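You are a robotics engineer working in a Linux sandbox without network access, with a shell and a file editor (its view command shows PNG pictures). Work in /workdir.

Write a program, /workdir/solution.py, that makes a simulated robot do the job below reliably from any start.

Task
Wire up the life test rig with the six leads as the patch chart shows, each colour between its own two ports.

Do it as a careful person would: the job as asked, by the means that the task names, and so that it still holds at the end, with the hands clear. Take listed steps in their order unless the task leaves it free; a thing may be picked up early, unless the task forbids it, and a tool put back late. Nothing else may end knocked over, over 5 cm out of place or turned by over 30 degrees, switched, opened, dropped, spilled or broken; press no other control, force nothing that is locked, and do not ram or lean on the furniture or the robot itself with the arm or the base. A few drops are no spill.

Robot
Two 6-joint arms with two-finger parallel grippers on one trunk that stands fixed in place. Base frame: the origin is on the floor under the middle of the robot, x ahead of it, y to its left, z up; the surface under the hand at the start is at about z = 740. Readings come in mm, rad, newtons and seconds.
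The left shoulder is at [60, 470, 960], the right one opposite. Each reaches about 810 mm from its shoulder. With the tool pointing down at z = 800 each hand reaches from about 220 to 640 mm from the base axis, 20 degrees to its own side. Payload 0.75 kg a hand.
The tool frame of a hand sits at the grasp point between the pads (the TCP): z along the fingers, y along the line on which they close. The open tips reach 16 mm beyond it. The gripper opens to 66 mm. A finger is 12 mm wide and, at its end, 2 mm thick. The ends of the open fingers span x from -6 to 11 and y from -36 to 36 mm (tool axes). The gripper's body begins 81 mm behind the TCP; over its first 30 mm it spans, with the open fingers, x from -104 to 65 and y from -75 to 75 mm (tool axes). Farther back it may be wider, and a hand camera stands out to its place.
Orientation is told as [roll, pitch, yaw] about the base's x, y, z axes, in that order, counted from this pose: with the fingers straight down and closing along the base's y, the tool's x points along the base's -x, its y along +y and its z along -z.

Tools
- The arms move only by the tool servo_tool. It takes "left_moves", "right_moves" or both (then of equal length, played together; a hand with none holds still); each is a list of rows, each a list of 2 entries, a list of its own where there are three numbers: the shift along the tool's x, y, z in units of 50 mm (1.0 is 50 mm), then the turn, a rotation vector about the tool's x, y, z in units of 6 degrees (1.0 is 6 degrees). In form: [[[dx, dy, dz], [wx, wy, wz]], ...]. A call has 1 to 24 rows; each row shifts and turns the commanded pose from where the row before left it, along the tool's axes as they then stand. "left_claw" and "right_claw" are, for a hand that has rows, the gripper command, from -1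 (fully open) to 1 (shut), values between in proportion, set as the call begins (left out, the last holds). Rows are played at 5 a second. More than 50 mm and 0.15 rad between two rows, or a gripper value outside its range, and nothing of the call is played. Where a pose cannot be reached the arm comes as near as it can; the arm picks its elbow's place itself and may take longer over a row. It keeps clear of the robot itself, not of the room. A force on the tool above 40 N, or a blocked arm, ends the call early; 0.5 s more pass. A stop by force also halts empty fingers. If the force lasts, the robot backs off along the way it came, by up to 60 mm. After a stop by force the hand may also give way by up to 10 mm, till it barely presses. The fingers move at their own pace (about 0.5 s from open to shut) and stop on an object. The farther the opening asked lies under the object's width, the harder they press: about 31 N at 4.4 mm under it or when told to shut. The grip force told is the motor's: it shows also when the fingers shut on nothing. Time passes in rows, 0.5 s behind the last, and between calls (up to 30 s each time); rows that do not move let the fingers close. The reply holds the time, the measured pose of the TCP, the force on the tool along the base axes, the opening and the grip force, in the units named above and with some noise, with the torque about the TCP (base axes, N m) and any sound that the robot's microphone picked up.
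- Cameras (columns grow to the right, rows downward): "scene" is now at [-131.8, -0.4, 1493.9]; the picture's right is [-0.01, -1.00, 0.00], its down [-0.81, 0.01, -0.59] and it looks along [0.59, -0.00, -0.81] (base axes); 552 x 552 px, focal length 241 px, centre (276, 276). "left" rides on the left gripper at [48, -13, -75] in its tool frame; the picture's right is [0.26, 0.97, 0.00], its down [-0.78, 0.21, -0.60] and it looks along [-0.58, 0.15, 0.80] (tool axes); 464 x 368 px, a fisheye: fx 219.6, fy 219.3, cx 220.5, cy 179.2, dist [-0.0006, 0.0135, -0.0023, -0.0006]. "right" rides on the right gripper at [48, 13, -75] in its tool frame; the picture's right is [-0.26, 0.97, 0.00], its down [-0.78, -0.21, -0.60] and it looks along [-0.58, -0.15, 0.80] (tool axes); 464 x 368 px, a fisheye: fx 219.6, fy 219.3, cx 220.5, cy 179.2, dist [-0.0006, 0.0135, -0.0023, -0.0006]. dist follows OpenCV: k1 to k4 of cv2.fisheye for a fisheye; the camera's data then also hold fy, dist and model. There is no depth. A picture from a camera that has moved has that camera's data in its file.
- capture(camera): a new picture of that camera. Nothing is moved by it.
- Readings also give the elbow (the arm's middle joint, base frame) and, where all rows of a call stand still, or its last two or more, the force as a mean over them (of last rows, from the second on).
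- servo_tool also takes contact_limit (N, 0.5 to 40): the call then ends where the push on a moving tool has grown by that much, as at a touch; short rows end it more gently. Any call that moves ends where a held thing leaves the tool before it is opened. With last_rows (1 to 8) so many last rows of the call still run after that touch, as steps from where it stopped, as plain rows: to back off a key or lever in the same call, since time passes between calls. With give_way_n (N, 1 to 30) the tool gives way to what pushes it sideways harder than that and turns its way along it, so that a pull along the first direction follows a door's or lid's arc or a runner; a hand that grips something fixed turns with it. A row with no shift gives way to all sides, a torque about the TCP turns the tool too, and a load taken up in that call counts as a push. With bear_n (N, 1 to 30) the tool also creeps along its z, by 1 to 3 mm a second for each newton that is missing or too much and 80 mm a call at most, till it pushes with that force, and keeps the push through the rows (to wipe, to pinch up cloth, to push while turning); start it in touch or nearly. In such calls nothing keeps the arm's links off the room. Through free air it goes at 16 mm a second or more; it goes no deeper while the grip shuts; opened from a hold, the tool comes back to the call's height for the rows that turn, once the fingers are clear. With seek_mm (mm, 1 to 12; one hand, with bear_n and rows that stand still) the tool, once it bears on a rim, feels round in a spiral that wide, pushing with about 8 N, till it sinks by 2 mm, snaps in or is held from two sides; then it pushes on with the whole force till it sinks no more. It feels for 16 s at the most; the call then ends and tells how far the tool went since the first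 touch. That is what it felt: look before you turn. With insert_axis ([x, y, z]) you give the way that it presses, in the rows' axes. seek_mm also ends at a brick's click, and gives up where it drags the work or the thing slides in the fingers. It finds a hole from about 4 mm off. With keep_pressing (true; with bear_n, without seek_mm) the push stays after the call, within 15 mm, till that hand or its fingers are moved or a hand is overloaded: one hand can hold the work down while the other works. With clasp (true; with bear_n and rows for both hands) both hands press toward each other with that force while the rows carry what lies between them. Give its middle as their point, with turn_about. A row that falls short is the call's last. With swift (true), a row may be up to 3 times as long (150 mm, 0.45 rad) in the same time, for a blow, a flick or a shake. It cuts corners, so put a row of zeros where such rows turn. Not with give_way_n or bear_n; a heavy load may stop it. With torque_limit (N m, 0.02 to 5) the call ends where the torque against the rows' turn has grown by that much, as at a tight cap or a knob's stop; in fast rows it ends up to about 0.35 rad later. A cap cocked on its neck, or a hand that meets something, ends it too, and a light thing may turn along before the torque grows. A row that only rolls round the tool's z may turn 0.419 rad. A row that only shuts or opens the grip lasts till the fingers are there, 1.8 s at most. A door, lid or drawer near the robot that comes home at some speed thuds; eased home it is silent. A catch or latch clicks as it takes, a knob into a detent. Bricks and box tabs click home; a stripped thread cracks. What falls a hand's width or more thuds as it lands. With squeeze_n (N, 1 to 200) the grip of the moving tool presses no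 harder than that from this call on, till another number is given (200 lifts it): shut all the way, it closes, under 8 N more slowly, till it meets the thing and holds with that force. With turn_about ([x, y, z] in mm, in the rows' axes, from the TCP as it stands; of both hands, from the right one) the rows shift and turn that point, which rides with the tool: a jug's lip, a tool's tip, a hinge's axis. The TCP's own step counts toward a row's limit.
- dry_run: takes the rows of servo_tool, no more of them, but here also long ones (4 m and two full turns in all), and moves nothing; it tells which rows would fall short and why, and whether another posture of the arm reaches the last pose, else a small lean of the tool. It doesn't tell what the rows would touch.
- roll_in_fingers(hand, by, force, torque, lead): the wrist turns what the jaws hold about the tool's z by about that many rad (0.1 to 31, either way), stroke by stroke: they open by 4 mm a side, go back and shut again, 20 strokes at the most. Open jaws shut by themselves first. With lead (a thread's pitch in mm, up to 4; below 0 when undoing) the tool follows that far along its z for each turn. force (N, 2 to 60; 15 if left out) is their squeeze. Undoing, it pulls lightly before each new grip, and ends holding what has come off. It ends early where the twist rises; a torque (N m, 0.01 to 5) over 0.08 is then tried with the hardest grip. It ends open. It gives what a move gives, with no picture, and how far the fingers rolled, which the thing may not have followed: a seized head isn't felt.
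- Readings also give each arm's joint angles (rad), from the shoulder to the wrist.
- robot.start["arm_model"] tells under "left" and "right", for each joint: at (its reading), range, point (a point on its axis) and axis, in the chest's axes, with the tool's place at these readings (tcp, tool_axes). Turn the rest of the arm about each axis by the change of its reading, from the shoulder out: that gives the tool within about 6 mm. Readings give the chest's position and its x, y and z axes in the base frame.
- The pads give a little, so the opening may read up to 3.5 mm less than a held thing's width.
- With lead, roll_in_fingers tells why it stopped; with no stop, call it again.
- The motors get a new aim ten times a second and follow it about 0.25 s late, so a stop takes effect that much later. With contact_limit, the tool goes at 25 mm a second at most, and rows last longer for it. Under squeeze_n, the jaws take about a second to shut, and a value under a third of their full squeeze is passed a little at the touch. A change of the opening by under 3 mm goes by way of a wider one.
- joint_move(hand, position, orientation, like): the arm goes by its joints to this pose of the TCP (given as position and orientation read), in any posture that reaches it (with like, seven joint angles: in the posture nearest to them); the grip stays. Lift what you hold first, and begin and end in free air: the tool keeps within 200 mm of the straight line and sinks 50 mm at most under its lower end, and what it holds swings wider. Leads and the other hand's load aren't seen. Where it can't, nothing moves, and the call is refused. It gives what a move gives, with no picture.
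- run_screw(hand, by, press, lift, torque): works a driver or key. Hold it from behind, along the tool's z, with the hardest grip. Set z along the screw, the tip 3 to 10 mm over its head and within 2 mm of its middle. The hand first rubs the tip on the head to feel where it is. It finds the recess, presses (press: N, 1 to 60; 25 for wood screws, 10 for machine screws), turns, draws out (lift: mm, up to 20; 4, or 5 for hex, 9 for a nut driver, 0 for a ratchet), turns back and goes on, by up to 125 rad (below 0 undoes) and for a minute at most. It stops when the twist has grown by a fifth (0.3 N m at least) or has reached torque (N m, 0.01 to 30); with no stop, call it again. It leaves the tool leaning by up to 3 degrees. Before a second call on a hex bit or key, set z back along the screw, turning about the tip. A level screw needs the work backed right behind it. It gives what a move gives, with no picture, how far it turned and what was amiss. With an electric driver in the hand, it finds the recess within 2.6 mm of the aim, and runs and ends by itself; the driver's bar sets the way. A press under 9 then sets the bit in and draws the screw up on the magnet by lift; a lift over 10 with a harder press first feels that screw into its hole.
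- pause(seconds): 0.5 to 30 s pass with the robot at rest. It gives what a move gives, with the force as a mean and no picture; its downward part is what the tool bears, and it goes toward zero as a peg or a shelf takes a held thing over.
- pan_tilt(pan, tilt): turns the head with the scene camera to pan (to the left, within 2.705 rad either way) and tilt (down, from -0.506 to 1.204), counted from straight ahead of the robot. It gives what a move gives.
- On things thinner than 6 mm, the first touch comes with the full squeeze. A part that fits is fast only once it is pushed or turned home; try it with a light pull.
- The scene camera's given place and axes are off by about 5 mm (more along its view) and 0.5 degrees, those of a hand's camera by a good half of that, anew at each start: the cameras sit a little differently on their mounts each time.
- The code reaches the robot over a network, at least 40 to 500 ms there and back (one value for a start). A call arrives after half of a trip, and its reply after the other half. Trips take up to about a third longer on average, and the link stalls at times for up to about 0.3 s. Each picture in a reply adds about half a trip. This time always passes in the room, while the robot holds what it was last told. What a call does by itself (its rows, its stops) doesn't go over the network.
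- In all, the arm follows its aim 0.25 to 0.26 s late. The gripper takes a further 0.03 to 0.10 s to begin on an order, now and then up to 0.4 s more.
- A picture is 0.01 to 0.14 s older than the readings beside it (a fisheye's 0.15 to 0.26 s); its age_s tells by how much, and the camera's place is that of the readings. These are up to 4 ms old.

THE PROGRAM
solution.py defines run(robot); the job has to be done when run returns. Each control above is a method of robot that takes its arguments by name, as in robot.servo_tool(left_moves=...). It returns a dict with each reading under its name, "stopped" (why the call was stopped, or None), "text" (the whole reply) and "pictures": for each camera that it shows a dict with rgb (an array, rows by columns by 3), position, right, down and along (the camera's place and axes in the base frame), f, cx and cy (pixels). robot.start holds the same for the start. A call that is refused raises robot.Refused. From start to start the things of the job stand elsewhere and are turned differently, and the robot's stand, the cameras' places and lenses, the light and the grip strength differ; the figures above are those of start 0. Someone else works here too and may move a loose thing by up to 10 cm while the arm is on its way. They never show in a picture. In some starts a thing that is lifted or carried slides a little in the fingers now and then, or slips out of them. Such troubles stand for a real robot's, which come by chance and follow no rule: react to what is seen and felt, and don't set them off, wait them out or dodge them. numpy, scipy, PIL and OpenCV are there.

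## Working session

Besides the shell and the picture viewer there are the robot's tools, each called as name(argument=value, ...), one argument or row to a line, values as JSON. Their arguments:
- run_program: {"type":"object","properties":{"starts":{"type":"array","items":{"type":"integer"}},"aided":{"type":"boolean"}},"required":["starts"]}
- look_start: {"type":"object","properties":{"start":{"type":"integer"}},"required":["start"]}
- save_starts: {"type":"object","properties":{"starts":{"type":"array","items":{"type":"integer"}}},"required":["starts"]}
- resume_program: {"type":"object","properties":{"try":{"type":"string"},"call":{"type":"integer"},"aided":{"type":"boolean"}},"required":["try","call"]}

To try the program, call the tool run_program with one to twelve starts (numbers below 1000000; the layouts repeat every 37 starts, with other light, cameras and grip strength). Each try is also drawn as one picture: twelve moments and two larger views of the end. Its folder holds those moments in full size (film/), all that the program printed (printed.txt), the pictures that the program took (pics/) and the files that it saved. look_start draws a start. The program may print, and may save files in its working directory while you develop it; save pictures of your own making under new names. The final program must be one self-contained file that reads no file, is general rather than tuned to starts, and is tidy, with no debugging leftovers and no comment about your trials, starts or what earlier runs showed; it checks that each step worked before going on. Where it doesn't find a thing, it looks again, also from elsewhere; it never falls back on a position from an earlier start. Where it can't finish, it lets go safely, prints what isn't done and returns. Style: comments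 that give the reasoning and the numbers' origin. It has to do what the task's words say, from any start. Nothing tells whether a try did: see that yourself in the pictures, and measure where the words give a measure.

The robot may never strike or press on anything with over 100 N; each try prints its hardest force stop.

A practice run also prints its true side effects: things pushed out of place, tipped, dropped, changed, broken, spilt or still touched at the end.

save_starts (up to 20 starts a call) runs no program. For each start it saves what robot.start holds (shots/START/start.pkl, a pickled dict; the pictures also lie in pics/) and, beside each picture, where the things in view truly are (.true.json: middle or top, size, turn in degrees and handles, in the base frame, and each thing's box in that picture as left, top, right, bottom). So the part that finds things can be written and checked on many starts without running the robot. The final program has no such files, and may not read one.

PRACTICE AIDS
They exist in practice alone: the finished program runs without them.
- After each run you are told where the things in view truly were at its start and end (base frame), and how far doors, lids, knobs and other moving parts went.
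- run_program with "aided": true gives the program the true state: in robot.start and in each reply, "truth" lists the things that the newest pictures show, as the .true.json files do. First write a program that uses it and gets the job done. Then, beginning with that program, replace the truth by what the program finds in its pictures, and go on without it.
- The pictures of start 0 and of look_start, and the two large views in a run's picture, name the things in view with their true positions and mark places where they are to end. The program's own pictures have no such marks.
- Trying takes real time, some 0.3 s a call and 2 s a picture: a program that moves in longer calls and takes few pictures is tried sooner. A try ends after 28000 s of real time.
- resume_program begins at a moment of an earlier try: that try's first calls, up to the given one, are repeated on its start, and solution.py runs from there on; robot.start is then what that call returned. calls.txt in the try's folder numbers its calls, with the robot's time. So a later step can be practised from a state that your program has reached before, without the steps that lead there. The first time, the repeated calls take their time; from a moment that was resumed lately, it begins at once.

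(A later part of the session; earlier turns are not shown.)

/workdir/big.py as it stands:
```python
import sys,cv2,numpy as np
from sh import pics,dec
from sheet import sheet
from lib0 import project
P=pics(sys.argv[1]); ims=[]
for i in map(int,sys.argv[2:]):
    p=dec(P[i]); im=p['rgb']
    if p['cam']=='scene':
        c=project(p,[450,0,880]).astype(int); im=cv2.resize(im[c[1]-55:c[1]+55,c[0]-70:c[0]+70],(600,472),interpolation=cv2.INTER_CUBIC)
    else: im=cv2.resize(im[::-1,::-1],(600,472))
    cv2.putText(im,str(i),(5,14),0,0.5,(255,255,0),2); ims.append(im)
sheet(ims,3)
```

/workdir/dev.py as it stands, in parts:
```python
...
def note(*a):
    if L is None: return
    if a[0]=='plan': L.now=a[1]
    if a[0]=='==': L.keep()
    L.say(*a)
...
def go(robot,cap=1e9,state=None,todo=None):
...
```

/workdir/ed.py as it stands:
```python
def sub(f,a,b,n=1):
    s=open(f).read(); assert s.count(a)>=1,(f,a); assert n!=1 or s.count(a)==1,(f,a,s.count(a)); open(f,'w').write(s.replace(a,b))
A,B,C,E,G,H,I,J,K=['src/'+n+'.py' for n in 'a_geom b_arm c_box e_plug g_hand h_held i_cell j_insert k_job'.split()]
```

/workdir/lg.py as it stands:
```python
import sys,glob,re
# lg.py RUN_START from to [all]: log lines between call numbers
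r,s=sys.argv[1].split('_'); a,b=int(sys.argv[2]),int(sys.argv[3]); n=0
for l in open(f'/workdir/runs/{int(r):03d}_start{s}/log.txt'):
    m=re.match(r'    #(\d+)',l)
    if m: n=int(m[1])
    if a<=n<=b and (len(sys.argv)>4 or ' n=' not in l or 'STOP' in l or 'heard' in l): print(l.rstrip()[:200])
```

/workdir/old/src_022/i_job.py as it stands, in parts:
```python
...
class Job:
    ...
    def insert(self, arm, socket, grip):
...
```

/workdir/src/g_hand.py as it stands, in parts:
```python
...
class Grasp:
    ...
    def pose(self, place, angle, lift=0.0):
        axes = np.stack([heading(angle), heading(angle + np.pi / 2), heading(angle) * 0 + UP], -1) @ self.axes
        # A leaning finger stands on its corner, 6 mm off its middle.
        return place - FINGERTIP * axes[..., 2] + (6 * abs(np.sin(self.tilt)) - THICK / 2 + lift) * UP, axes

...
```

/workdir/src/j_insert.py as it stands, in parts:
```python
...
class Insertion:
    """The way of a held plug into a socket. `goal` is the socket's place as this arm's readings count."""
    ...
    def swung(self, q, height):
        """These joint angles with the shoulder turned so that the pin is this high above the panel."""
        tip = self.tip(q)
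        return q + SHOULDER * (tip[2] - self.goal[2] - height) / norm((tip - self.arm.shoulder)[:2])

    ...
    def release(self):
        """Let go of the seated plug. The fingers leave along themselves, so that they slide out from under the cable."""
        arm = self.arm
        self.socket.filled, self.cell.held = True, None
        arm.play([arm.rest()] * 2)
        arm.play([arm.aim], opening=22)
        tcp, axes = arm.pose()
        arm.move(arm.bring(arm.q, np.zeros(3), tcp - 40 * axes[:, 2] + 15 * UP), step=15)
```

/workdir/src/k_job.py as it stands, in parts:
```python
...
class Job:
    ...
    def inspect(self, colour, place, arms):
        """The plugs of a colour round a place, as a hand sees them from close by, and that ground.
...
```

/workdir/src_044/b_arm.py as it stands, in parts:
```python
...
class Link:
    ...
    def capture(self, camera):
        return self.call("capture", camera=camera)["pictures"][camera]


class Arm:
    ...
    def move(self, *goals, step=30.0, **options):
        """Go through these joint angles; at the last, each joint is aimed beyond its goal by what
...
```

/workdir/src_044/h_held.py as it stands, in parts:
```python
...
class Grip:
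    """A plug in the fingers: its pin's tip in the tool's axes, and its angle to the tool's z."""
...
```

```bash
cd /workdir; ls runs | tail -2; python lg.py 50_27 0 60 all | cut -c1-140;  python lg.py 51_27 0 60 all | cut -c1-140; python big.py 50_27 0 2 3
```

```text
050_start27
051_start27
    #1 [683.2] r n=8 (511 -0.80 968) F (-2.00 -6.0 -3.0) op 21.80 STOP stopped in row 6 (right hand): the force on the tool changed by as mu
    #2 pic 0 scene
    #3 pic 1 right
    #4 [687.1] r n=11 (515 4.2 924) F (-15.0 -20.0 -10.0) op 21.80
    #5 [689.2] r n=7 (515 4.7 924) F (-4.0 -6.0 -4.0) op 21.80 STOP stopped in row 2 (right hand): the force on the tool changed by as much 
    #6 pic 2 scene
    #7 pic 3 right
    #8 [695.3] r n=22 (520 7.6 902) F (-11.0 -14.0 2.00) op 21.80
    #9 [697.1] r n=8 (520 7.4 902) F (4.0 7.0 2.00) op 21.80 STOP stopped in row 2 (right hand): the force on the tool changed by as much as
    #10 pic 4 scene
    #11 pic 5 right
END 5 t 697.10 cpu 0.17
    #1 [683.2] r n=8 (511 -0.80 968) F (-2.00 -6.0 -3.0) op 21.80 STOP stopped in row 6 (right hand): the force on the tool changed by as mu
    #2 pic 0 scene
    #3 pic 1 right
    #4 [687.3] r n=11 (518 7.9 944) F (-8.0 -10.0 -1.00) op 21.80
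    #5 [689.4] r n=6 (516 8.3 944) F (-3.0 -4.0 -2.00) op 21.80 STOP stopped in row 2 (right hand): the force on the tool changed by as much
    #6 pic 2 scene
    #7 pic 3 right
    #8 [695.4] r n=22 (516 1.80 893) F (-5.0 -6.0 3.0) op 21.80
    #9 [697.5] r n=9 (517 1.00 893) F (4.0 8.0 2.00) op 21.80 STOP stopped in row 2 (right hand): the force on the tool changed by as much a
    #10 pic 4 scene
    #11 pic 5 right
END 5 t 697.50 cpu 0.17
```

```bash
cd /workdir && cat > e1.py <<'E'
from ed import *
sub(J,'''tcp - 40 * axes[:, 2] + 15 * UP), step=15)
''','''tcp - 40 * axes[:, 2] + 15 * UP), step=15)
        self.withdraw()

    def withdraw(self):
        """Raise the hand straight up, beyond the reach of the cables. One may have come to lie over its camera, and
        would drag a box along if the hand left sideways. It is tipped off by rolling the wrist."""
        arm, start = self.arm, self.arm.q
        for roll in (0, 1.5, -1.5, 1.5, -1.5):
            rolled = np.r_[start[:5], np.clip(start[5] + roll, LOWEST[5], HIGHEST[5])]
            for height in (100, 135, 170, 205):
                q = self.swung(rolled, height)
                # A step of 35 mm pulls with 16 N at most. A free arm comes within 6 mm of its goal.
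                if arm.move(q) or (arm.pose(q)[0] - arm.pose()[0])[2] > 14 and height > 100:
                    note("HOOKED", height, roll, arm.pose(q)[0] - arm.pose()[0])
                    self.cell.jolted = True
                    break
            else:
                return
''')
E
python e1.py; cat > solution.py <<'E'
import sys; sys.path.insert(0,'/workdir')
from dev import *
def todo(job):
    cell=job.cell; arm=cell.arms[1]; link=cell.link; link.seated=5
    socket=[s for s in job.bench.sockets if s.box.name=='counter' and s.name=='2'][0]
    socket.filled=False; ins=Insertion(cell,arm,socket,Grip((26.3,0.15,27.7),LEAN-0.04)); socket.filled=True
    ins.withdraw()
    link.capture('scene'); link.capture('right')
    job.inspect('yellow',np.array([393,-220,746.]),[arm])
    link.capture('scene')
def run(robot): go(robot,state='/workdir/runs/044_start27/state401.pkl',todo=todo)
E
```

```text
(no output)
```

resume_program(
  try="044_start27",
  call=401,
)

```text
start 27: the program ran to its end; ended at 697 s after 14 calls; force stops 0; side effects: none; picture: runs/052_start27/film.png
truly, at the start (base frame, mm): red lead middle [426.0, 469.0, 743.0]; red plug middle [298.0, 476.0, 746.0], turned -85.0 degrees; red plug middle [301.0, 439.0, 746.0], turned -85.0 degrees; green lead middle [397.0, -372.0, 743.0]; green plug middle [305.0, -282.0, 746.0], turned -126.0 degrees; green plug middle [283.0, -313.0, 746.0], turned -126.0 degrees; black lead middle [511.0, -164.0, 743.0]; black plug middle [395.0, -110.0, 746.0], turned -106.0 degrees; black plug middle [384.0, -147.0, 746.0], turned -106.0 degrees; yellow lead middle [588.0, 594.0, 743.0]; yellow plug middle [459.0, 588.0, 746.0], turned -79.0 degrees; yellow plug middle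 [467.0, 551.0, 746.0], turned -79.0 degrees; blue lead middle [480.0, 356.0, 743.0]; blue plug middle [353.0, 367.0, 746.0], turned -87.0 degrees; blue plug middle [355.0, 330.0, 746.0], turned -87.0 degrees; white lead middle [598.0, -266.0, 743.0]
truly, at the end (base frame, mm): red lead middle [426.0, 469.0, 743.0]; red plug middle [298.0, 476.0, 746.0], turned -85.0 degrees; red plug middle [301.0, 439.0, 746.0], turned -85.0 degrees; green lead middle [397.0, -372.0, 743.0]; green plug middle [305.0, -282.0, 746.0], turned -126.0 degrees; green plug middle [283.0, -313.0, 746.0], turned -126.0 degrees; black lead middle [605.0, 185.0, 824.0]; black plug middle [553.0, 189.0, 813.0], turned -70.0 degrees; yellow lead middle [545.0, -44.0, 791.0]; yellow plug middle [544.0, 18.0, 813.0], turned 109.0 degrees; yellow plug middle [412.0, -176.0, 746.0], turned -34.0 degrees; blue lead middle [458.0, 306.0, 766.0]; blue plug middle [349.0, 353.0, 746.0], turned 24.0 degrees; blue plug middle [341.0, 323.0, 746.0], turned 132.0 degrees; white lead middle [437.0, -34.0, 809.0]; white plug middle [492.0, -149.0, 748.0], turned 84.0 degrees
filled 5
```

```bash
cd /workdir; ls runs | tail -1; python lg.py 52_27 0 60 all | cut -c1-140
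```

```text
052_start27
    #1 [678.0] r n=3 (515 4.8 926) F (4.0 3.0 -8.0) op 21.80
    #2 [679.2] r n=2 (517 4.6 963) F (1.00 0.00 -12.0) op 21.80
    #3 [680.4] r n=2 (516 7.3 973) F (11.0 18.0 -17.0) op 21.80
HOOKED 170 0 (0.08 -2.40 32.5)
    #4 [683.4] r n=11 (516 6.2 914) F (-9.0 -11.0 1.00) op 21.80  [heard: pop]
    #5 [684.8] r n=3 (518 5.4 952) F (10.0 16.0 -4.0) op 21.80
    #6 [686.0] r n=2 (518 4.8 979) F (12.0 16.0 -5.0) op 21.80
    #7 [687.2] r n=2 (516 4.7 1017) F (1.00 1.00 -7.0) op 21.80
    #8 pic 0 scene
    #9 pic 1 right
    #10 [693.8] r n=24 (422 -211 915) F (1.00 2.00 4.0) op 65.80  [heard: thud]
    #11 [694.7] r n=1 (422 -212 882) F (2.00 2.00 5.0) op 65.80
    #12 [695.7] r n=1 (421 -213 881) F (2.00 2.00 4.0) op 65.80
    #13 pic 2 right inspect
inspect right (393 -220 746) [[(414 -178) -2.19 0.92]]
    #14 pic 3 scene
END 5 t 695.70 cpu 0.37
```

```bash
cd /workdir && cat > e1.py <<'E'
from ed import *
s=open(J).read(); a=s.index("        arm, start = self.arm, self.arm.q\n        for roll in")
s=s[:a]+'''        arm, start = self.arm, self.arm.q
        for roll in (0, 1.5, -1.5, 1.5, -1.5):
            rolled = np.r_[start[:5], np.clip(start[5] + roll, LOWEST[5], HIGHEST[5])]
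            if roll:
                self.cell.jolted = True
                arm.move(self.swung(arm.q, 65), self.swung(rolled, 65))
            for height in range(110, 201, 30):
                q = self.swung(rolled, height)
                # Such a step pulls with 14 N at most. A free arm comes within 10 mm of its goal.
                if arm.move(q) or (arm.pose(q)[0] - arm.pose()[0])[2] > 15:
                    note("HOOKED", height, roll, arm.pose(q)[0] - arm.pose()[0])
                    break
            else:
                return
'''
open(J,'w').write(s)
E
python e1.py
```

```text
(no output)
```

resume_program(
  try="044_start27",
  call=401,
)

```text
start 27: the program ran to its end; ended at 743 s after 38 calls; force stops 8, the hardest at 40 N; side effects: lt white lead is still touched; picture: runs/053_start27/film.png
truly, at the start (base frame, mm): red lead middle [426.0, 469.0, 743.0]; red plug middle [298.0, 476.0, 746.0], turned -85.0 degrees; red plug middle [301.0, 439.0, 746.0], turned -85.0 degrees; green lead middle [397.0, -372.0, 743.0]; green plug middle [305.0, -282.0, 746.0], turned -126.0 degrees; green plug middle [283.0, -313.0, 746.0], turned -126.0 degrees; black lead middle [511.0, -164.0, 743.0]; black plug middle [395.0, -110.0, 746.0], turned -106.0 degrees; black plug middle [384.0, -147.0, 746.0], turned -106.0 degrees; yellow lead middle [588.0, 594.0, 743.0]; yellow plug middle [459.0, 588.0, 746.0], turned -79.0 degrees; yellow plug middle [467.0, 551.0, 746.0], turned -79.0 degrees; blue lead middle [480.0, 356.0, 743.0]; blue plug middle [353.0, 367.0, 746.0], turned -87.0 degrees; blue plug middle [355.0, 330.0, 746.0], turned -87.0 degrees; white lead middle [598.0, -266.0, 743.0]
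truly, at the end (base frame, mm): red lead middle [426.0, 469.0, 743.0]; red plug middle [298.0, 476.0, 746.0], turned -85.0 degrees; red plug middle [301.0, 439.0, 746.0], turned -85.0 degrees; green lead middle [397.0, -372.0, 743.0]; green plug middle [305.0, -282.0, 746.0], turned -126.0 degrees; green plug middle [283.0, -313.0, 746.0], turned -126.0 degrees; black lead middle [593.0, 151.0, 822.0]; black plug middle [552.0, 188.0, 813.0], turned -70.0 degrees; black plug middle [508.0, 79.0, 813.0], turned 103.0 degrees; yellow lead middle [539.0, -56.0, 789.0]; yellow plug middle [526.0, -3.0, 813.0], turned 118.0 degrees; yellow plug middle [412.0, -176.0, 746.0], turned -35.0 degrees; blue lead middle [458.0, 306.0, 766.0]; blue plug middle [349.0, 353.0, 746.0], turned 24.0 degrees; blue plug middle [341.0, 323.0, 746.0], turned 132.0 degrees; white lead middle [411.0, -34.0, 906.0]
filled 5
```

```bash
cd /workdir; ls runs | tail -1; python lg.py 53_27 0 60 all | cut -c1-140; python lg.py 44_29 100 225 | grep -v '^  miss\|pic\|^hover\|^gaps\|^hang\|^rider\|^land\|^staging' | cut -c1-150 | head -60
```

```text
053_start27
    #1 [678.0] r n=3 (516 4.5 938) F (4.0 3.0 -6.0) op 21.80
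    #2 [679.2] r n=2 (517 5.5 966) F (1.00 2.00 -11.0) op 21.80
    #3 [680.4] r n=2 (517 5.8 974) F (7.0 10.0 -19.0) op 21.80
HOOKED 170 0 (-0.62 -0.85 31.5)
    #4 [684.4] r n=16 (514 1.90 877) F (-2.00 -2.00 2.00) op 21.80
    #5 [685.9] r n=3 (517 4.5 920) F (9.0 14.0 -8.0) op 21.80
    #6 [687.1] r n=2 (516 6.0 925) F (4.0 7.0 -19.0) op 21.80
HOOKED 140 1.50 (0.90 0.24 29.0)
    #7 [692.7] r n=24 (516 2.20 886) F (-0.00 1.00 4.0) op 21.80
    #8 [694.1] r n=2 (514 1.60 882) F (-2.00 -1.00 3.0) op 21.80
    #9 [695.5] r n=3 (518 5.9 931) F (-2.00 1.00 -7.0) op 21.80
    #10 [696.5] r n=1 (514 9.7 949) F (11.0 18.0 -9.0) op 21.80
    #11 [697.8] r n=2 (512 8.9 953) F (16.0 28.0 -14.0) op 21.80
HOOKED 170 -1.50 (4.6 -3.1 33.4)
    #12 [703.4] r n=24 (520 0.60 887) F (-8.0 -11.0 2.00) op 21.80
    #13 [704.6] r n=2 (520 0.40 885) F (-9.0 -10.0 4.0) op 21.80
    #14 [706.0] r n=3 (521 3.6 924) F (11.0 16.0 -7.0) op 21.80
    #15 [707.0] r n=1 (517 5.3 929) F (14.0 18.0 -14.0) op 21.80
HOOKED 140 1.50 (0.42 0.98 24.9)
    #16 [712.8] r n=24 (515 3.1 882) F (-4.0 -5.0 2.00) op 21.90
    #17 [713.8] r n=1 (514 3.5 881) F (-2.00 -3.0 3.0) op 21.80
    #18 [715.2] r n=3 (518 4.5 925) F (4.0 7.0 -7.0) op 21.90
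    #19 [716.4] r n=2 (513 9.6 941) F (9.0 14.0 -11.0) op 22.20
HOOKED 140 -1.50 (4.3 -3.3 15.9)
    #20 pic 0 scene
    #21 pic 1 right
    #22 [718.8] r n=16 (498 -19.0 920) F (-6.0 -7.0 -3.0) op 65.70 STOP stopped in row 4 (right hand): the force on the tool passed its limi
travel stopped stopped in row 4 (right hand): the force on the tool passed its limit at 40 N (the readings are from after the stop); the com
    #23 [720.0] r n=2 (512 11.1 950) F (-12.0 -12.0 -5.0) op 65.80
    #24 [721.7] r n=6 (490 -18.7 912) F (-4.0 -5.0 -2.00) op 65.70 STOP stopped in row 5 (right hand): the force on the tool passed its limi
adrift
    #25 [723.1] r n=3 (487 -10.3 928) F (8.0 12.0 -21.0) op 65.80
    #26 [724.2] r n=0 (485 -9.2 922) F (2.00 2.00 2.00) op 65.70
    #27 [725.9] r n=16 (470 -40.0 895) F (-2.00 -1.00 -2.00) op 65.70 STOP stopped in row 5 (right hand): the force on the tool passed its l
travel stopped stopped in row 5 (right hand): the force on the tool passed its limit at 40 N (the readings are from after the stop); the com
    #28 [727.1] r n=2 (486 -11.8 922) F (-7.0 -7.0 -2.00) op 65.50
    #29 [729.0] r n=6 (491 -40.6 902) F (-7.0 -4.0 -3.0) op 65.60 STOP stopped in row 6 (right hand): the force on the tool passed its limit
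adrift
    #30 [730.4] r n=3 (484 -36.4 910) F (10.0 23.0 -27.0) op 66.00
    #31 [731.5] r n=0 (480 -33.4 904) F (2.00 5.0 2.00) op 65.80
    #32 [733.4] r n=15 (457 -54 886) F (3.0 6.0 -3.0) op 65.60 STOP stopped in row 6 (right hand): the force on the tool passed its limit at
travel stopped stopped in row 6 (right hand): the force on the tool passed its limit at 40 N (the readings are from after the stop); the com
    #33 [734.6] r n=2 (482 -33.8 904) F (2.00 8.0 0.00) op 66.40
    #34 [737.0] r n=6 (420 -10.6 903) F (5.0 4.0 -4.0) op 65.60 STOP stopped in row 6 (right hand): the force on the tool passed its limit a
adrift
    #35 [739.0] r n=3 (420 -12.0 904) F (6.0 5.0 -6.0) op 65.30 STOP stopped in row 3 (right hand): the force on the tool passed its limit a
    #36 [740.0] r n=0 (419 -12.2 897) F (3.0 6.0 0.00) op 65.50
    #37 [742.2] r n=18 (419 -32.0 892) F (6.0 6.0 -6.0) op 65.20 STOP stopped in row 5 (right hand): the force on the tool passed its limit 
travel stopped stopped in row 5 (right hand): the force on the tool passed its limit at 40 N (the readings are from after the stop); the com
    #38 [743.4] r n=2 (423 -11.7 907) F (12.0 19.0 -8.0) op 65.40
CRASH Traceback (most recent call last):
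  File "/workdir/dev.py", line 70, in go
    (todo or Job.work)(Job(cell))
    ~~~~~~~~~~~~~~~~~~^^^^^^^^^^^
  File "solution.py", line 9, in todo
    job.inspect('yellow',np.array([393,-220,746.]),[arm])
    ~~~~~~~~~~~^^^^^^^^^^^^^^^^^^^^^^^^^^^^^^^^^^^^^^^^^^
  File "/workdir/src/k_job.py", line 96, in inspect
    self.cell.travel(arm, q, opening=66)
    ~~~~~~~~~~~~~~~~^^^^^^^^^^^^^^^^^^^^
  File "/workdir/src/i_cell.py", line 92, in travel
    raise Trouble(stopped)
dev.Trouble: stopped in row 5 (right hand): the force on the tool passed its limit at 40 N (the readings are from after the stop); the comma

END 5 t 743.40 cpu 0.40
inspect left (427 347 746) [[(428 359) 1.53 0.81]]
plan black lead in battery NEG left (428 359) 1.53 0.65 0.00 None
touch (-2.07 -1.52 -0.08)
grip (28.1 -0.00 29.9) (24.0 0.85 29.5) -0.15 4.43 12.10
TROUBLE the plug sits askew in the fingers
lay (487 347) 1.05
touch (-2.09 -5.1 1.92)
== black
inspect left (487 347 746) [[(489 340) 1.37 0.76]]
plan black lead in battery NEG left (489 340) 1.37 0.65 0.00 None
touch (0.35 -0.81 0.27)
grip (25.8 -0.00 28.6) (20.3 0.47 30.1) -0.34 4.06 12.00
TROUBLE the plug sits askew in the fingers
lay (467 327) 0.79
touch (1.59 -2.64 -0.02)
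== black
inspect left (467 327 746) [[(468 322) 0.91 0.83]]
plan black lead in battery NEG left (468 322) 0.91 0.65 0.00 None
touch (1.31 -0.81 -0.13)
grip (25.4 -0.00 28.4) (21.7 0.67 29.2) -0.22 3.90 11.70
TROUBLE the plug sits askew in the fingers
lay (547 347) 1.05
touch (-0.39 -9.1 11.8)
== black
inspect left (547 347 746) [[(551 337) 1.13 0.49]]
scene black [[(327 -29.8) -2.08 0.87] [(554 344) 1.14 0.79] [(493 619) -2.14 0.75] [(405 140) 3.12 0.69] [(492 146) 0.02 0.66]]
inspect right (327 -29.8 746) [[(328 -26.8) -2.11 0.92]]
plan black lead in battery NEG left (328 -26.8) -2.11 0.17 0 [(287 67) -2.36 left]
touch (0.89 -0.44 1.38)
touch (1.24 -0.97 1.11)
== black
inspect left (287 67 746) [[(288 68) -2.48 0.91] [(220 12.9) 0.28 0.69] [(220 103) 0.37 0.63]]
plan black lead in battery NEG left (288 68) -2.48 0.65 0.00 None
touch (0.25 1.20 0.30)
grip (26.5 0.00 28.8) (23.3 -1.01 29.1) -0.15 5.24 11.70
TROUBLE the plug sits askew in the fingers
lay (287 347) 2.09
```

```bash
cd /workdir && ls && wc -l src/*.py && cat solution.py | head -50 && cat ed.py
```

```text
__pycache__
ba.pkl
ba.py
ba2.py
big.py
boxes.pkl
build.py
cl.sh
crop.py
dep.pkl
det.pkl
dev.py
dups.py
e1.py
ed.py
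errm.py
exp_pick.py
fake.py
first.pkl
fits.pkl
full0.pkl
full1.pkl
head0.pkl
head1.pkl
kin.py
layouts.pkl
lean0.pkl
lean1.pkl
lg.py
lib0.py
mk0.py
mk1.py
mk3.py
mkdet.py
mkfirst.py
mkins.py
o1.txt
o2.txt
old
pics
pk.py
pk2.py
rep.py
runs
sh.py
sheet.py
shots
sol_044.py
solution.py
src
src_028
src_031
src_032
src_034
src_035
src_043
src_044
st_box.py
st_drift.py
st_grip.py
st_home.py
st_land.py
st_lap.py
st_lat.py
st_lay.py
st_peck.py
st_pk.py
st_proud.py
st_proud2.py
st_proud3.py
st_proud4.py
st_rise.py
st_snap.py
st_snap2.py
st_stand.py
st_stop.py
st_teth.py
start0
stiff.py
stiff2.py
t_30.py
t_aud.py
t_blk.py
t_box.py
t_chart0.py
t_chart1.py
t_chart2.py
t_col.py
t_cov.py
t_det.py
t_feas.py
t_feas2.py
t_feel.py
t_feel2.py
t_fin.py
t_fit.py
t_front.py
t_full.py
t_full2.py
t_hand.py
t_head.py
t_held.py
t_held2.py
t_held3.py
t_home.py
t_home2.py
t_init.py
t_lay.py
t_lead.py
t_lean.py
t_lean2.py
t_lean3.py
t_maps.py
t_pass.py
t_pin.py
t_pin2.py
t_plug.py
t_prep.py
t_raw.py
t_reach.py
t_reach2.py
t_relay.py
t_ring.py
t_seat.py
t_seat2.py
t_skew.py
t_smoke.py
t_smoke2.py
t_spot.py
t_spot2.py
t_stg.py
t_x.py
tpl0.pkl
tpl1.pkl
tpl2.pkl
tpl3.pkl
tpl4.pkl
tr.py
trk.py
v
variant.txt
x_res.py
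x_shake.py
zg.py
zo.py
zoom.py
zz.py
   148 src/a_geom.py
   222 src/b_arm.py
   191 src/c_box.py
    40 src/d_survey.py
   138 src/e_plug.py
    97 src/f_chart.py
   151 src/g_hand.py
    68 src/h_held.py
   201 src/i_cell.py
   374 src/j_insert.py
   542 src/k_job.py
    94 src/l_run.py
  2266 total
import sys; sys.path.insert(0,'/workdir')
from dev import *
def todo(job):
    cell=job.cell; arm=cell.arms[1]; link=cell.link; link.seated=5
    socket=[s for s in job.bench.sockets if s.box.name=='counter' and s.name=='2'][0]
    socket.filled=False; ins=Insertion(cell,arm,socket,Grip((26.3,0.15,27.7),LEAN-0.04)); socket.filled=True
    ins.withdraw()
    link.capture('scene'); link.capture('right')
    job.inspect('yellow',np.array([393,-220,746.]),[arm])
    link.capture('scene')
def run(robot): go(robot,state='/workdir/runs/044_start27/state401.pkl',todo=todo)
def sub(f,a,b,n=1):
    s=open(f).read(); assert s.count(a)>=1,(f,a); assert n!=1 or s.count(a)==1,(f,a,s.count(a)); open(f,'w').write(s.replace(a,b))
A,B,C,E,G,H,I,J,K=['src/'+n+'.py' for n in 'a_geom b_arm c_box e_plug g_hand h_held i_cell j_insert k_job'.split()]
```

```bash
cd /workdir && cat src/j_insert.py
```

```text
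# ---------------------------------------------------------------------------
# Plugging in. A port takes the pin from about 1.5 mm off, and a joint that is
# asked for a small step sticks and then slips by more than that. So turn and
# elbow are set above the panel, and the shoulder alone brings the pin down.
# ---------------------------------------------------------------------------
SHOULDER = np.eye(6)[1]
ABOVE = 12.0  # height of the pin for looking and lining up; the arm's height scatters by 3 mm
BESIDE = 11.0  # from a port's middle to the plain panel: its ring has a radius of 7 mm
STANDING = 0.018  # how far the shoulder's aim lies above that of a descent, for it to stand


class PinGuess:
    """How far the pin may truly be from where it seems, ahead of the camera and to its left. The camera sees
    the panel at 23 degrees, so that a pixel is 1.3 mm ahead and 0.5 mm across. Each miss narrows that down."""

    def __init__(self, ray):
        self.axes, self.offsets = rot_z(bearing(ray)), level_grid((0, 0), (6, 4), 0, 0.25)
        self.odds = (1 + np.sum((self.offsets[..., :2] / [2.4, 1.6]) ** 2, -1)) ** -3

    def best(self):
        # The port's mouth and the scatter of a descent together spread a try over about 1 mm.
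        return self.axes @ self.offsets.reshape(-1, 3)[ndimage.gaussian_filter(self.odds, 4, mode="constant").argmax()]

    def missed(self, seeming):
        """Take in that the pin stood on the panel when it seemed to be this far from the port."""
        apart = norm((seeming @ self.axes + self.offsets)[..., :2], axis=-1)
        self.odds *= 1 - 0.85 * np.exp(-(apart / 1.4) ** 4)


class Insertion:
    """The way of a held plug into a socket. `goal` is the socket's place as this arm's readings count."""

    def __init__(self, cell, arm, socket, grip):
        self.cell, self.arm, self.socket, self.grip, self.goal = cell, arm, socket, grip, socket.place
        self.posture = self.choose_posture()
        self.lead = LEAD[1].copy()  # aim less reading: after a stroke, and for the shoulder after a descent
        # While the shoulder goes down, the elbow slips inward and the turn follows the roll of the forearm.
        self.drift = rot_z(bearing(self.goal - arm.shoulder)) @ [-0.9, 0.6 + 0.5 * np.sign(self.posture[3]), 0]
        self.eye = None  # the camera's place in the latest picture
        self.idle = LEAD[1].copy()  # aim less reading at which the lowered pin would just not press
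        self.seated = cell.link.seated
        self.leeway = 3.0  # by how much the pin's distance from the camera may be misjudged

    def choose_posture(self):
        posture = upright_posture(self.cell.bench, self.arm, self.socket, self.grip)
        if posture is None or not LEAN - 0.4 < self.grip.lean < LEAN + 0.14:
            raise Trouble("the plug sits askew in the fingers")
        return posture

    def tip(self, q=None):
        return self.arm.point(self.grip.tip, q)

    def depth(self):
        return (self.goal - self.tip())[2]

    def snapped(self):
        return self.cell.link.seated > self.seated

    def swung(self, q, height):
        """These joint angles with the shoulder turned so that the pin is this high above the panel."""
        tip = self.tip(q)
        return q + SHOULDER * (tip[2] - self.goal[2] - height) / norm((tip - self.arm.shoulder)[:2])

    def over(self, place, height):
        """Joint angles with the plug upright over a place on the panel."""
        return self.swung(self.arm.bring(self.posture, self.grip.tip, place, self.grip.upright, -UP, (1, 1, 1, 0.3, 1, 1)), height)

    def beside(self):
        """The places on the panel to either side of the port, as far as the hand has room there."""
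        across = BESIDE * self.arm.pose(self.posture)[1][:, 1]
        places = [self.goal + across * self.arm.sign, self.goal - across * self.arm.sign]
        rooms = [min(self.cell.bench.clearance(self.arm, *self.arm.pose(self.over(place, 0)), 14), 6) for place in places]
        return [place for room, place in sorted(zip(rooms, places), key=lambda pair: -pair[0]) if room > 0 or room == max(rooms)]

    def play(self, way, **options):
        stopped = self.arm.play(way, **options)
        if self.arm.reading("opening") < 8:
            raise Trouble("the plug slipped out of the fingers")
        return stopped

    def approach(self, via=()):
        self.cell.travel(self.arm, self.over(self.beside()[0], ABOVE + 3), via=via)
        self.lead[1] = self.idle[1] = np.clip(self.arm.lead[1, 1], -0.016, 0.0)
        self.seated = self.cell.link.seated
        self.sight()
        self.measure((5, 1.5), 0.3, 20)
        self.straighten()

    def sight(self):
        """Take a picture and place the port by the print round it. The plug is in the same picture, so that the
        arm's own errors drop out."""
        tag(self.socket.colour, self.grip)
        view, box = self.arm.look(), self.socket.box
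        for boxes, shift, turn in ((self.cell.bench.boxes, 2, 0.015), ([box], 3, 0.03), (self.cell.bench.boxes, 4, 0.04)):
            true, found = locate(view, boxes, shift, turn, box) or (None, [])
            if sum(match[0] is box for match in found) >= 2:
                break
        else:
            # With most of the print hidden, a few clear marks near the port will do.
            found = [match for match in match_marks(view, [box], 14) if match[3] > 0.75]
            true = found and view.moved(view_change(view, found, 2, 0.012))
            note("  few marks", len(found))
        goal = view.position + view.axes @ true.axes.T @ (self.socket.place - true.position) if true else None
        if goal is None or norm(goal - self.socket.place) > 9:
            note("  unseen", goal)
            self.cell.jolted = True
            raise Trouble("the panel is not where it was")
        self.goal, self.eye = goal, view.position
        self.grip.take(view, *self.arm.pose())

    def measure(self, *freedom):  # DEV
        contrast = self.grip.measure(*freedom)  # DEV
        note("sight goal", self.goal - self.socket.place, "tip", self.grip.tip, self.grip.lean - LEAN, contrast, "off", self.off(self.tip()))  # DEV

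    def off(self, p):  # DEV
        return (p - self.goal) @ rot_z(bearing(self.arm.pose()[1][:, 2]))  # DEV

    def straighten(self):
        """Set the plug upright if it has turned out to lean by more than the port forgives."""
        if norm(self.arm.pose()[1] @ self.grip.upright + UP) > 0.09:
            note("  straighten")
            self.posture = self.choose_posture()
            self.arm.move(self.swung(self.arm.q, ABOVE + 3), self.over(self.tip() * [1, 1, 0] + self.goal[2] * UP, ABOVE + 3), step=10)
            self.sight()

    def lap(self):
        """Lead the pin round the port, lightly on the panel. This pushes aside any cable that the plug's body,
        whose corners reach 9 mm out, would come down on. The lap grows each time that a cable was in the way."""
        arm, radius = self.arm, min(16 + 3 * self.socket.snags, 22)
        self.socket.snags += 1
        self.line_up(self.beside()[0], 2.5)
        self.lower(1)
        start, centre = self.tip() - self.goal, np.r_[self.goal[:2], min(self.tip()[2] - 0.5, self.goal[2])]
        # Outward first: the shoulder then goes on descending, as it did.
        sense, way = np.sign(np.cross(start, self.goal - arm.shoulder)[2]), [arm.q]
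        for turn in bearing(start) + sense * np.linspace(0.25, 2 * np.pi + 0.1, 20):
            for place in centre + np.outer(np.linspace(radius, 9, 4), heading(turn)):
                q = arm.bring(way[-1], self.grip.tip, place)
                if (q[2] > LOWEST[2] - 0.05 and self.socket.box.distance(place) < -7
                        and self.cell.bench.clearance(arm, *arm.pose(q + SHOULDER * -0.005), 12) > 0):
                    break
            way.append(q)
        # Friction is made up for joint by joint; left to the shoulder, it would press with 12 N and pivot the plug.
        backlash = np.array([0.006, 0.8 * arm.rising, 0.012, 0, 0, 0])
        stopped = self.play([q + self.idle - backlash * (q < before) for before, q in zip(way, way[1:])])
        note("  lap", radius, self.off(self.tip()), stopped or "")

    def feel(self):
        """Set the pin on the panel beside the port. A picture tells the direction to its tip but hardly the
        distance; now the tip is where that line meets the panel. Gives False if it stands on something else."""
        grip = self.grip
        for place in self.beside():
            self.line_up(place, 2.5)
            self.lower(5)
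            if self.depth() > 2.5:
                self.lower(4)
            self.sight()
            self.measure((3, 1), 0.15, 20)
            farther = norm(self.tip() - self.eye) * self.depth() / (self.tip() - self.eye)[2]
            note("FEEL", farther)
            # A cable under the pin makes it seem 10 mm farther.
            if farther < 6:
                # If it is nearer than a misjudgement explains, the plug has pivoted in the pads, 29 mm behind its tip.
                grip.lean -= min(farther + self.leeway, 0) / 29
                if grip.lean > LEAN + 0.25:
                    raise Trouble("the plug has pivoted in the fingers")
                grip.tip += farther * unit(grip.tip - grip.view.position)
                self.measure((1, 0.6), 0.12, 0)
                grip.tip += (grip.tip - grip.view.position) * self.depth() / (self.tip() - self.eye)[2]
                self.leeway = 1.0
                self.straighten()
                return True
        return False

    def line_up(self, target, tolerance=0.7):
        """Set turn and elbow so that the shoulder will swing the pin on to a place on the panel.

        A stroke that is run again ends within about 0.7 mm of the same place, so it is repeated
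        with its end corrected by a part of what it missed.
        """
        arm, back, target = self.arm, np.array([-0.014, 0, -0.026, 0, 0, 0]), target - self.drift
        for k in range(7):
            miss = self.tip(self.swung(arm.q, 0)) - target
            note("  miss", self.off(miss + self.goal)[:2], -self.depth())
            if norm(miss[:2]) < tolerance + 0.15 * k and self.depth() < -3:
                return
            want = self.swung(arm.bring(arm.q, self.grip.tip, target), ABOVE - 2)
            if k:
                self.lead[[0, 2]] = np.clip(self.lead + 0.65 * (want - arm.q), LEAD[1] - 0.02, LEAD[1] + 0.02)[[0, 2]]
            aim = np.r_[(want + self.lead)[:3] - STANDING * SHOULDER[:3], arm.aim[3:]]
            first = aim + SHOULDER * np.interp(want[1] - arm.q[1], (-0.006, -0.003, 0.008, 0.012), (STANDING - arm.rising, 0, 0, STANDING))
            # The pin leaves the panel before it moves along it.
            lift = [arm.aim + SHOULDER * (first - arm.aim)] if self.depth() > -3 else []
            if self.play(lift + [first + back] * 2 + [aim + back * t for t in (0.55, 0.3, 0.1, 0)]):
                self.cell.jolted = True
                raise Trouble("the hand met something")
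            if lift:
                arm.rising = np.clip(arm.rising + 0.5 * (arm.q - want)[1], 0.035, 0.058)
        if norm((self.tip(self.swung(arm.q, 0)) - target)[:2]) > 4:
            raise Trouble("something holds the hand off the port")

    def lower(self, force):
        """Bring the pin down by the shoulder alone, till it presses with about this force. If it comes to rest
        above the panel, friction may hold back more than was thought; that is borne out if it then goes on."""
        arm, lead, steps = self.arm, self.idle[1], (0.45, 0.65, 0.8, 0.9, 1)
        self.idle = np.where(SHOULDER, lead, arm.aim - arm.q)
        for _ in range(3):
            before = self.depth()
            goal = arm.pushing(self.swung(arm.q, min(-before, 0)), self.grip.tip, -force * UP)[1] + lead
            self.play([arm.aim + SHOULDER * (goal - arm.aim[1]) * t for t in steps])
            note("  entry", self.off(self.tip()), lead * 1000)
            if self.depth() < before + 0.7:
                break
            self.idle[1] = lead
            if self.depth() > -0.8:
                break
            lead, steps = min((arm.aim - arm.q)[1], lead + 0.012, 0.02), (0.7, 1)

    def push(self, drift, force=6.0):
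        """Push, harder step by step, till the plug snaps in (at about 9 N) or sinks no more.

        A plug pivots in the fingers, and jams in the port once it leans. So the hand is held over the port:
        where it entered, but for the share `drift` of its offset, which is put down to the plug's lean.
        """
        arm, trim = self.arm, 0.0
        forward = unit(arm.pose()[1][:, 2] * [1, 1, 0])
        entry = (self.tip() - self.goal) @ forward
        for _ in range(8):
            before, q, snapped = self.depth(), arm.q, self.snapped()
            # Till the port has caught the pin, steering would only slide it over the panel.
            if before > 1.5:
                miss = entry * np.interp(before, (3, 7), (1, 1 - drift)) - (self.tip() - self.goal) @ forward
                trim = np.clip(trim + 0.6 * miss, -2.5, 2.5)
                q = arm.bring(q, self.grip.tip, self.tip() - 3 * UP + (miss + trim) * forward, self.grip.upright, -UP, np.ones(6))
            aim = arm.pushing(q, self.grip.tip, -force * UP) + self.idle - [0, 0, 0.004, 0, 0, 0]
            stopped = self.play(list(np.linspace(arm.aim, aim, 3)[1:]))
            note("  push", force, self.off(self.tip()), stopped or "")
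            if snapped or stopped or not -2 < self.depth() < PIN + 4:
                return
            if self.snapped():
                force = max(force + 2, 11)
            # The rim's funnel may still guide a pin that has sunk into it; the plain panel does not.
            elif self.depth() < before + 0.8 and force >= (6 if self.depth() < 0.4 else 12 if self.depth() < 3 else 15):
                return
            else:
                force = min(force + 3, 15)

    def ease(self):
        """Stop pressing, and hold the plug so lightly for a moment that the port sets it straight."""
        self.play([self.arm.rest()] * 2)
        try:
            self.play([self.arm.aim] * 4, opening=0, squeeze_n=1.5)
        finally:
            self.arm.play([self.arm.aim] * 2, opening=0, squeeze_n=200)
        note("  eased", self.off(self.tip()))

    def pull(self):
        """Draw the pin straight out. Gives False if the plug holds against a light pull."""
        arm = self.arm
        self.play([arm.rest()] * 2)
        # An aim 26 mm above the soft arm pulls with 10 to 15 N.
        for _ in range(3):
            if self.depth() > -4:
                above = np.r_[self.tip()[:2], self.goal[2] + ABOVE]
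                arm.move(arm.bring(arm.q, self.grip.tip, above, self.grip.upright, -UP, np.ones(6)), step=6)
                note("  pull", self.off(self.tip()))
        return self.depth() < 8

    def standing(self):
        """How high the plug's body stands above the panel, to 0.5 mm. Pushing slides it in the pads by 1 mm at most."""
        self.play([self.arm.rest()] * 2)
        with contextlib.suppress(Trouble):
            self.sight()
            self.measure((1, 1), 0.09, 29)
        note("standing", PIN - self.depth())
        return PIN - self.depth()

    def home(self):
        """Whether the plug's body sits on the panel, if need be after one more push. The snap comes
        2 mm short of that, so it is heard with a cable under the body, too."""
        if self.standing() < 1.1:
            return True
        self.ease()
        self.push(0.0, 14)
        return self.standing() < 1.1

    def loosen(self):
        """Work the plug out with a circling hand; pulled straight, it would wedge and lift its box. If it holds,
        or has come to sit on a cable four times over, push it in as far as it goes and give False."""
        arm, upright = self.arm, self.grip.upright
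        for force, sway in ((9, 5), (12, 5), (15, 7), (18, 7)):
            if self.depth() > 3 and self.socket.snags < 4:
                way = [arm.bring(arm.q, self.grip.tip, self.tip() + sway * heading(turn), upright, arm.pose()[1] @ upright, np.ones(6))
                       for turn in np.arange(1, 16) * np.pi / 4]
                lead = arm.rest() - arm.q - STANDING * SHOULDER
                self.play([arm.pushing(q, self.grip.tip, force * UP) + lead for q in way + [arm.q] * 2])
                note("  draw", force, self.off(self.tip()))
        if self.depth() < 3:
            arm.move(self.swung(arm.q, ABOVE))
            return True
        self.ease()
        self.push(0.0, 14)
        print(f"the {self.socket} does not go quite home")
        return False

    def peck(self, guess):
        """Try the likeliest place for the port, and ease the plug on if it jams. Gives how deep the pin went at first."""
        self.line_up(self.goal - guess.best())
        self.lower(3)
        entry = self.tip() - self.goal
        self.push(0.4)
        depth = self.depth()
        for _ in range(2):
            if not self.snapped() and 5 < self.depth() < PIN + 4:
                self.ease()
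                self.push(0.0)
        note("PECK", depth, self.snapped(), self.depth(), "seen", entry @ guess.axes, guess.best() @ guess.axes, 0)
        if -2 < depth < 3:
            guess.missed(entry)
        return depth

    def run(self):
        """Plug in and let go. What a touch on the panel has told of the pin is trusted for three tries."""
        guess, trust = PinGuess(self.tip() - self.eye), 0
        for _ in range(9):
            depth = -np.inf
            if trust or self.feel():
                depth, trust = self.peck(guess), (trust or 3) - 1
            # A plug that leans jams within 8.5 mm; a cable stops it above the panel or deeper.
            snagged = self.snapped() or not -2 < depth < 8.5
            if not snagged and depth < 3:
                continue
            if (self.snapped() or not self.pull()) and (self.home() or not self.loosen()):
                return self.release()
            if depth > PIN + 4:
                break
            if self.arm.adrift:
                self.approach()
            trust, self.seated = 0, self.cell.link.seated
            self.sight()
            self.measure((5, 1), 0.3, 29)
            if snagged:
                self.lap()
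            self.straighten()
        self.arm.move(self.swung(self.arm.q, ABOVE))
        raise Trouble("the plug does not go in")

    def release(self):
        """Let go of the seated plug. The fingers leave along themselves, so that they slide out from under the cable."""
        arm = self.arm
        self.socket.filled, self.cell.held = True, None
        arm.play([arm.rest()] * 2)
        arm.play([arm.aim], opening=22)
        tcp, axes = arm.pose()
        arm.move(arm.bring(arm.q, np.zeros(3), tcp - 40 * axes[:, 2] + 15 * UP), step=15)
        self.withdraw()

    def withdraw(self):
        """Raise the hand straight up, beyond the reach of the cables. One may have come to lie over its camera, and
        would drag a box along if the hand left sideways. It is tipped off by rolling the wrist."""
        arm, start = self.arm, self.arm.q
        for roll in (0, 1.5, -1.5, 1.5, -1.5):
            rolled = np.r_[start[:5], np.clip(start[5] + roll, LOWEST[5], HIGHEST[5])]
            if roll:
                self.cell.jolted = True
                arm.move(self.swung(arm.q, 65), self.swung(rolled, 65))
            for height in range(110, 201, 30):
                q = self.swung(rolled, height)
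                # Such a step pulls with 14 N at most. A free arm comes within 10 mm of its goal.
                if arm.move(q) or (arm.pose(q)[0] - arm.pose()[0])[2] > 15:
                    note("HOOKED", height, roll, arm.pose(q)[0] - arm.pose()[0])
                    break
            else:
                return
```

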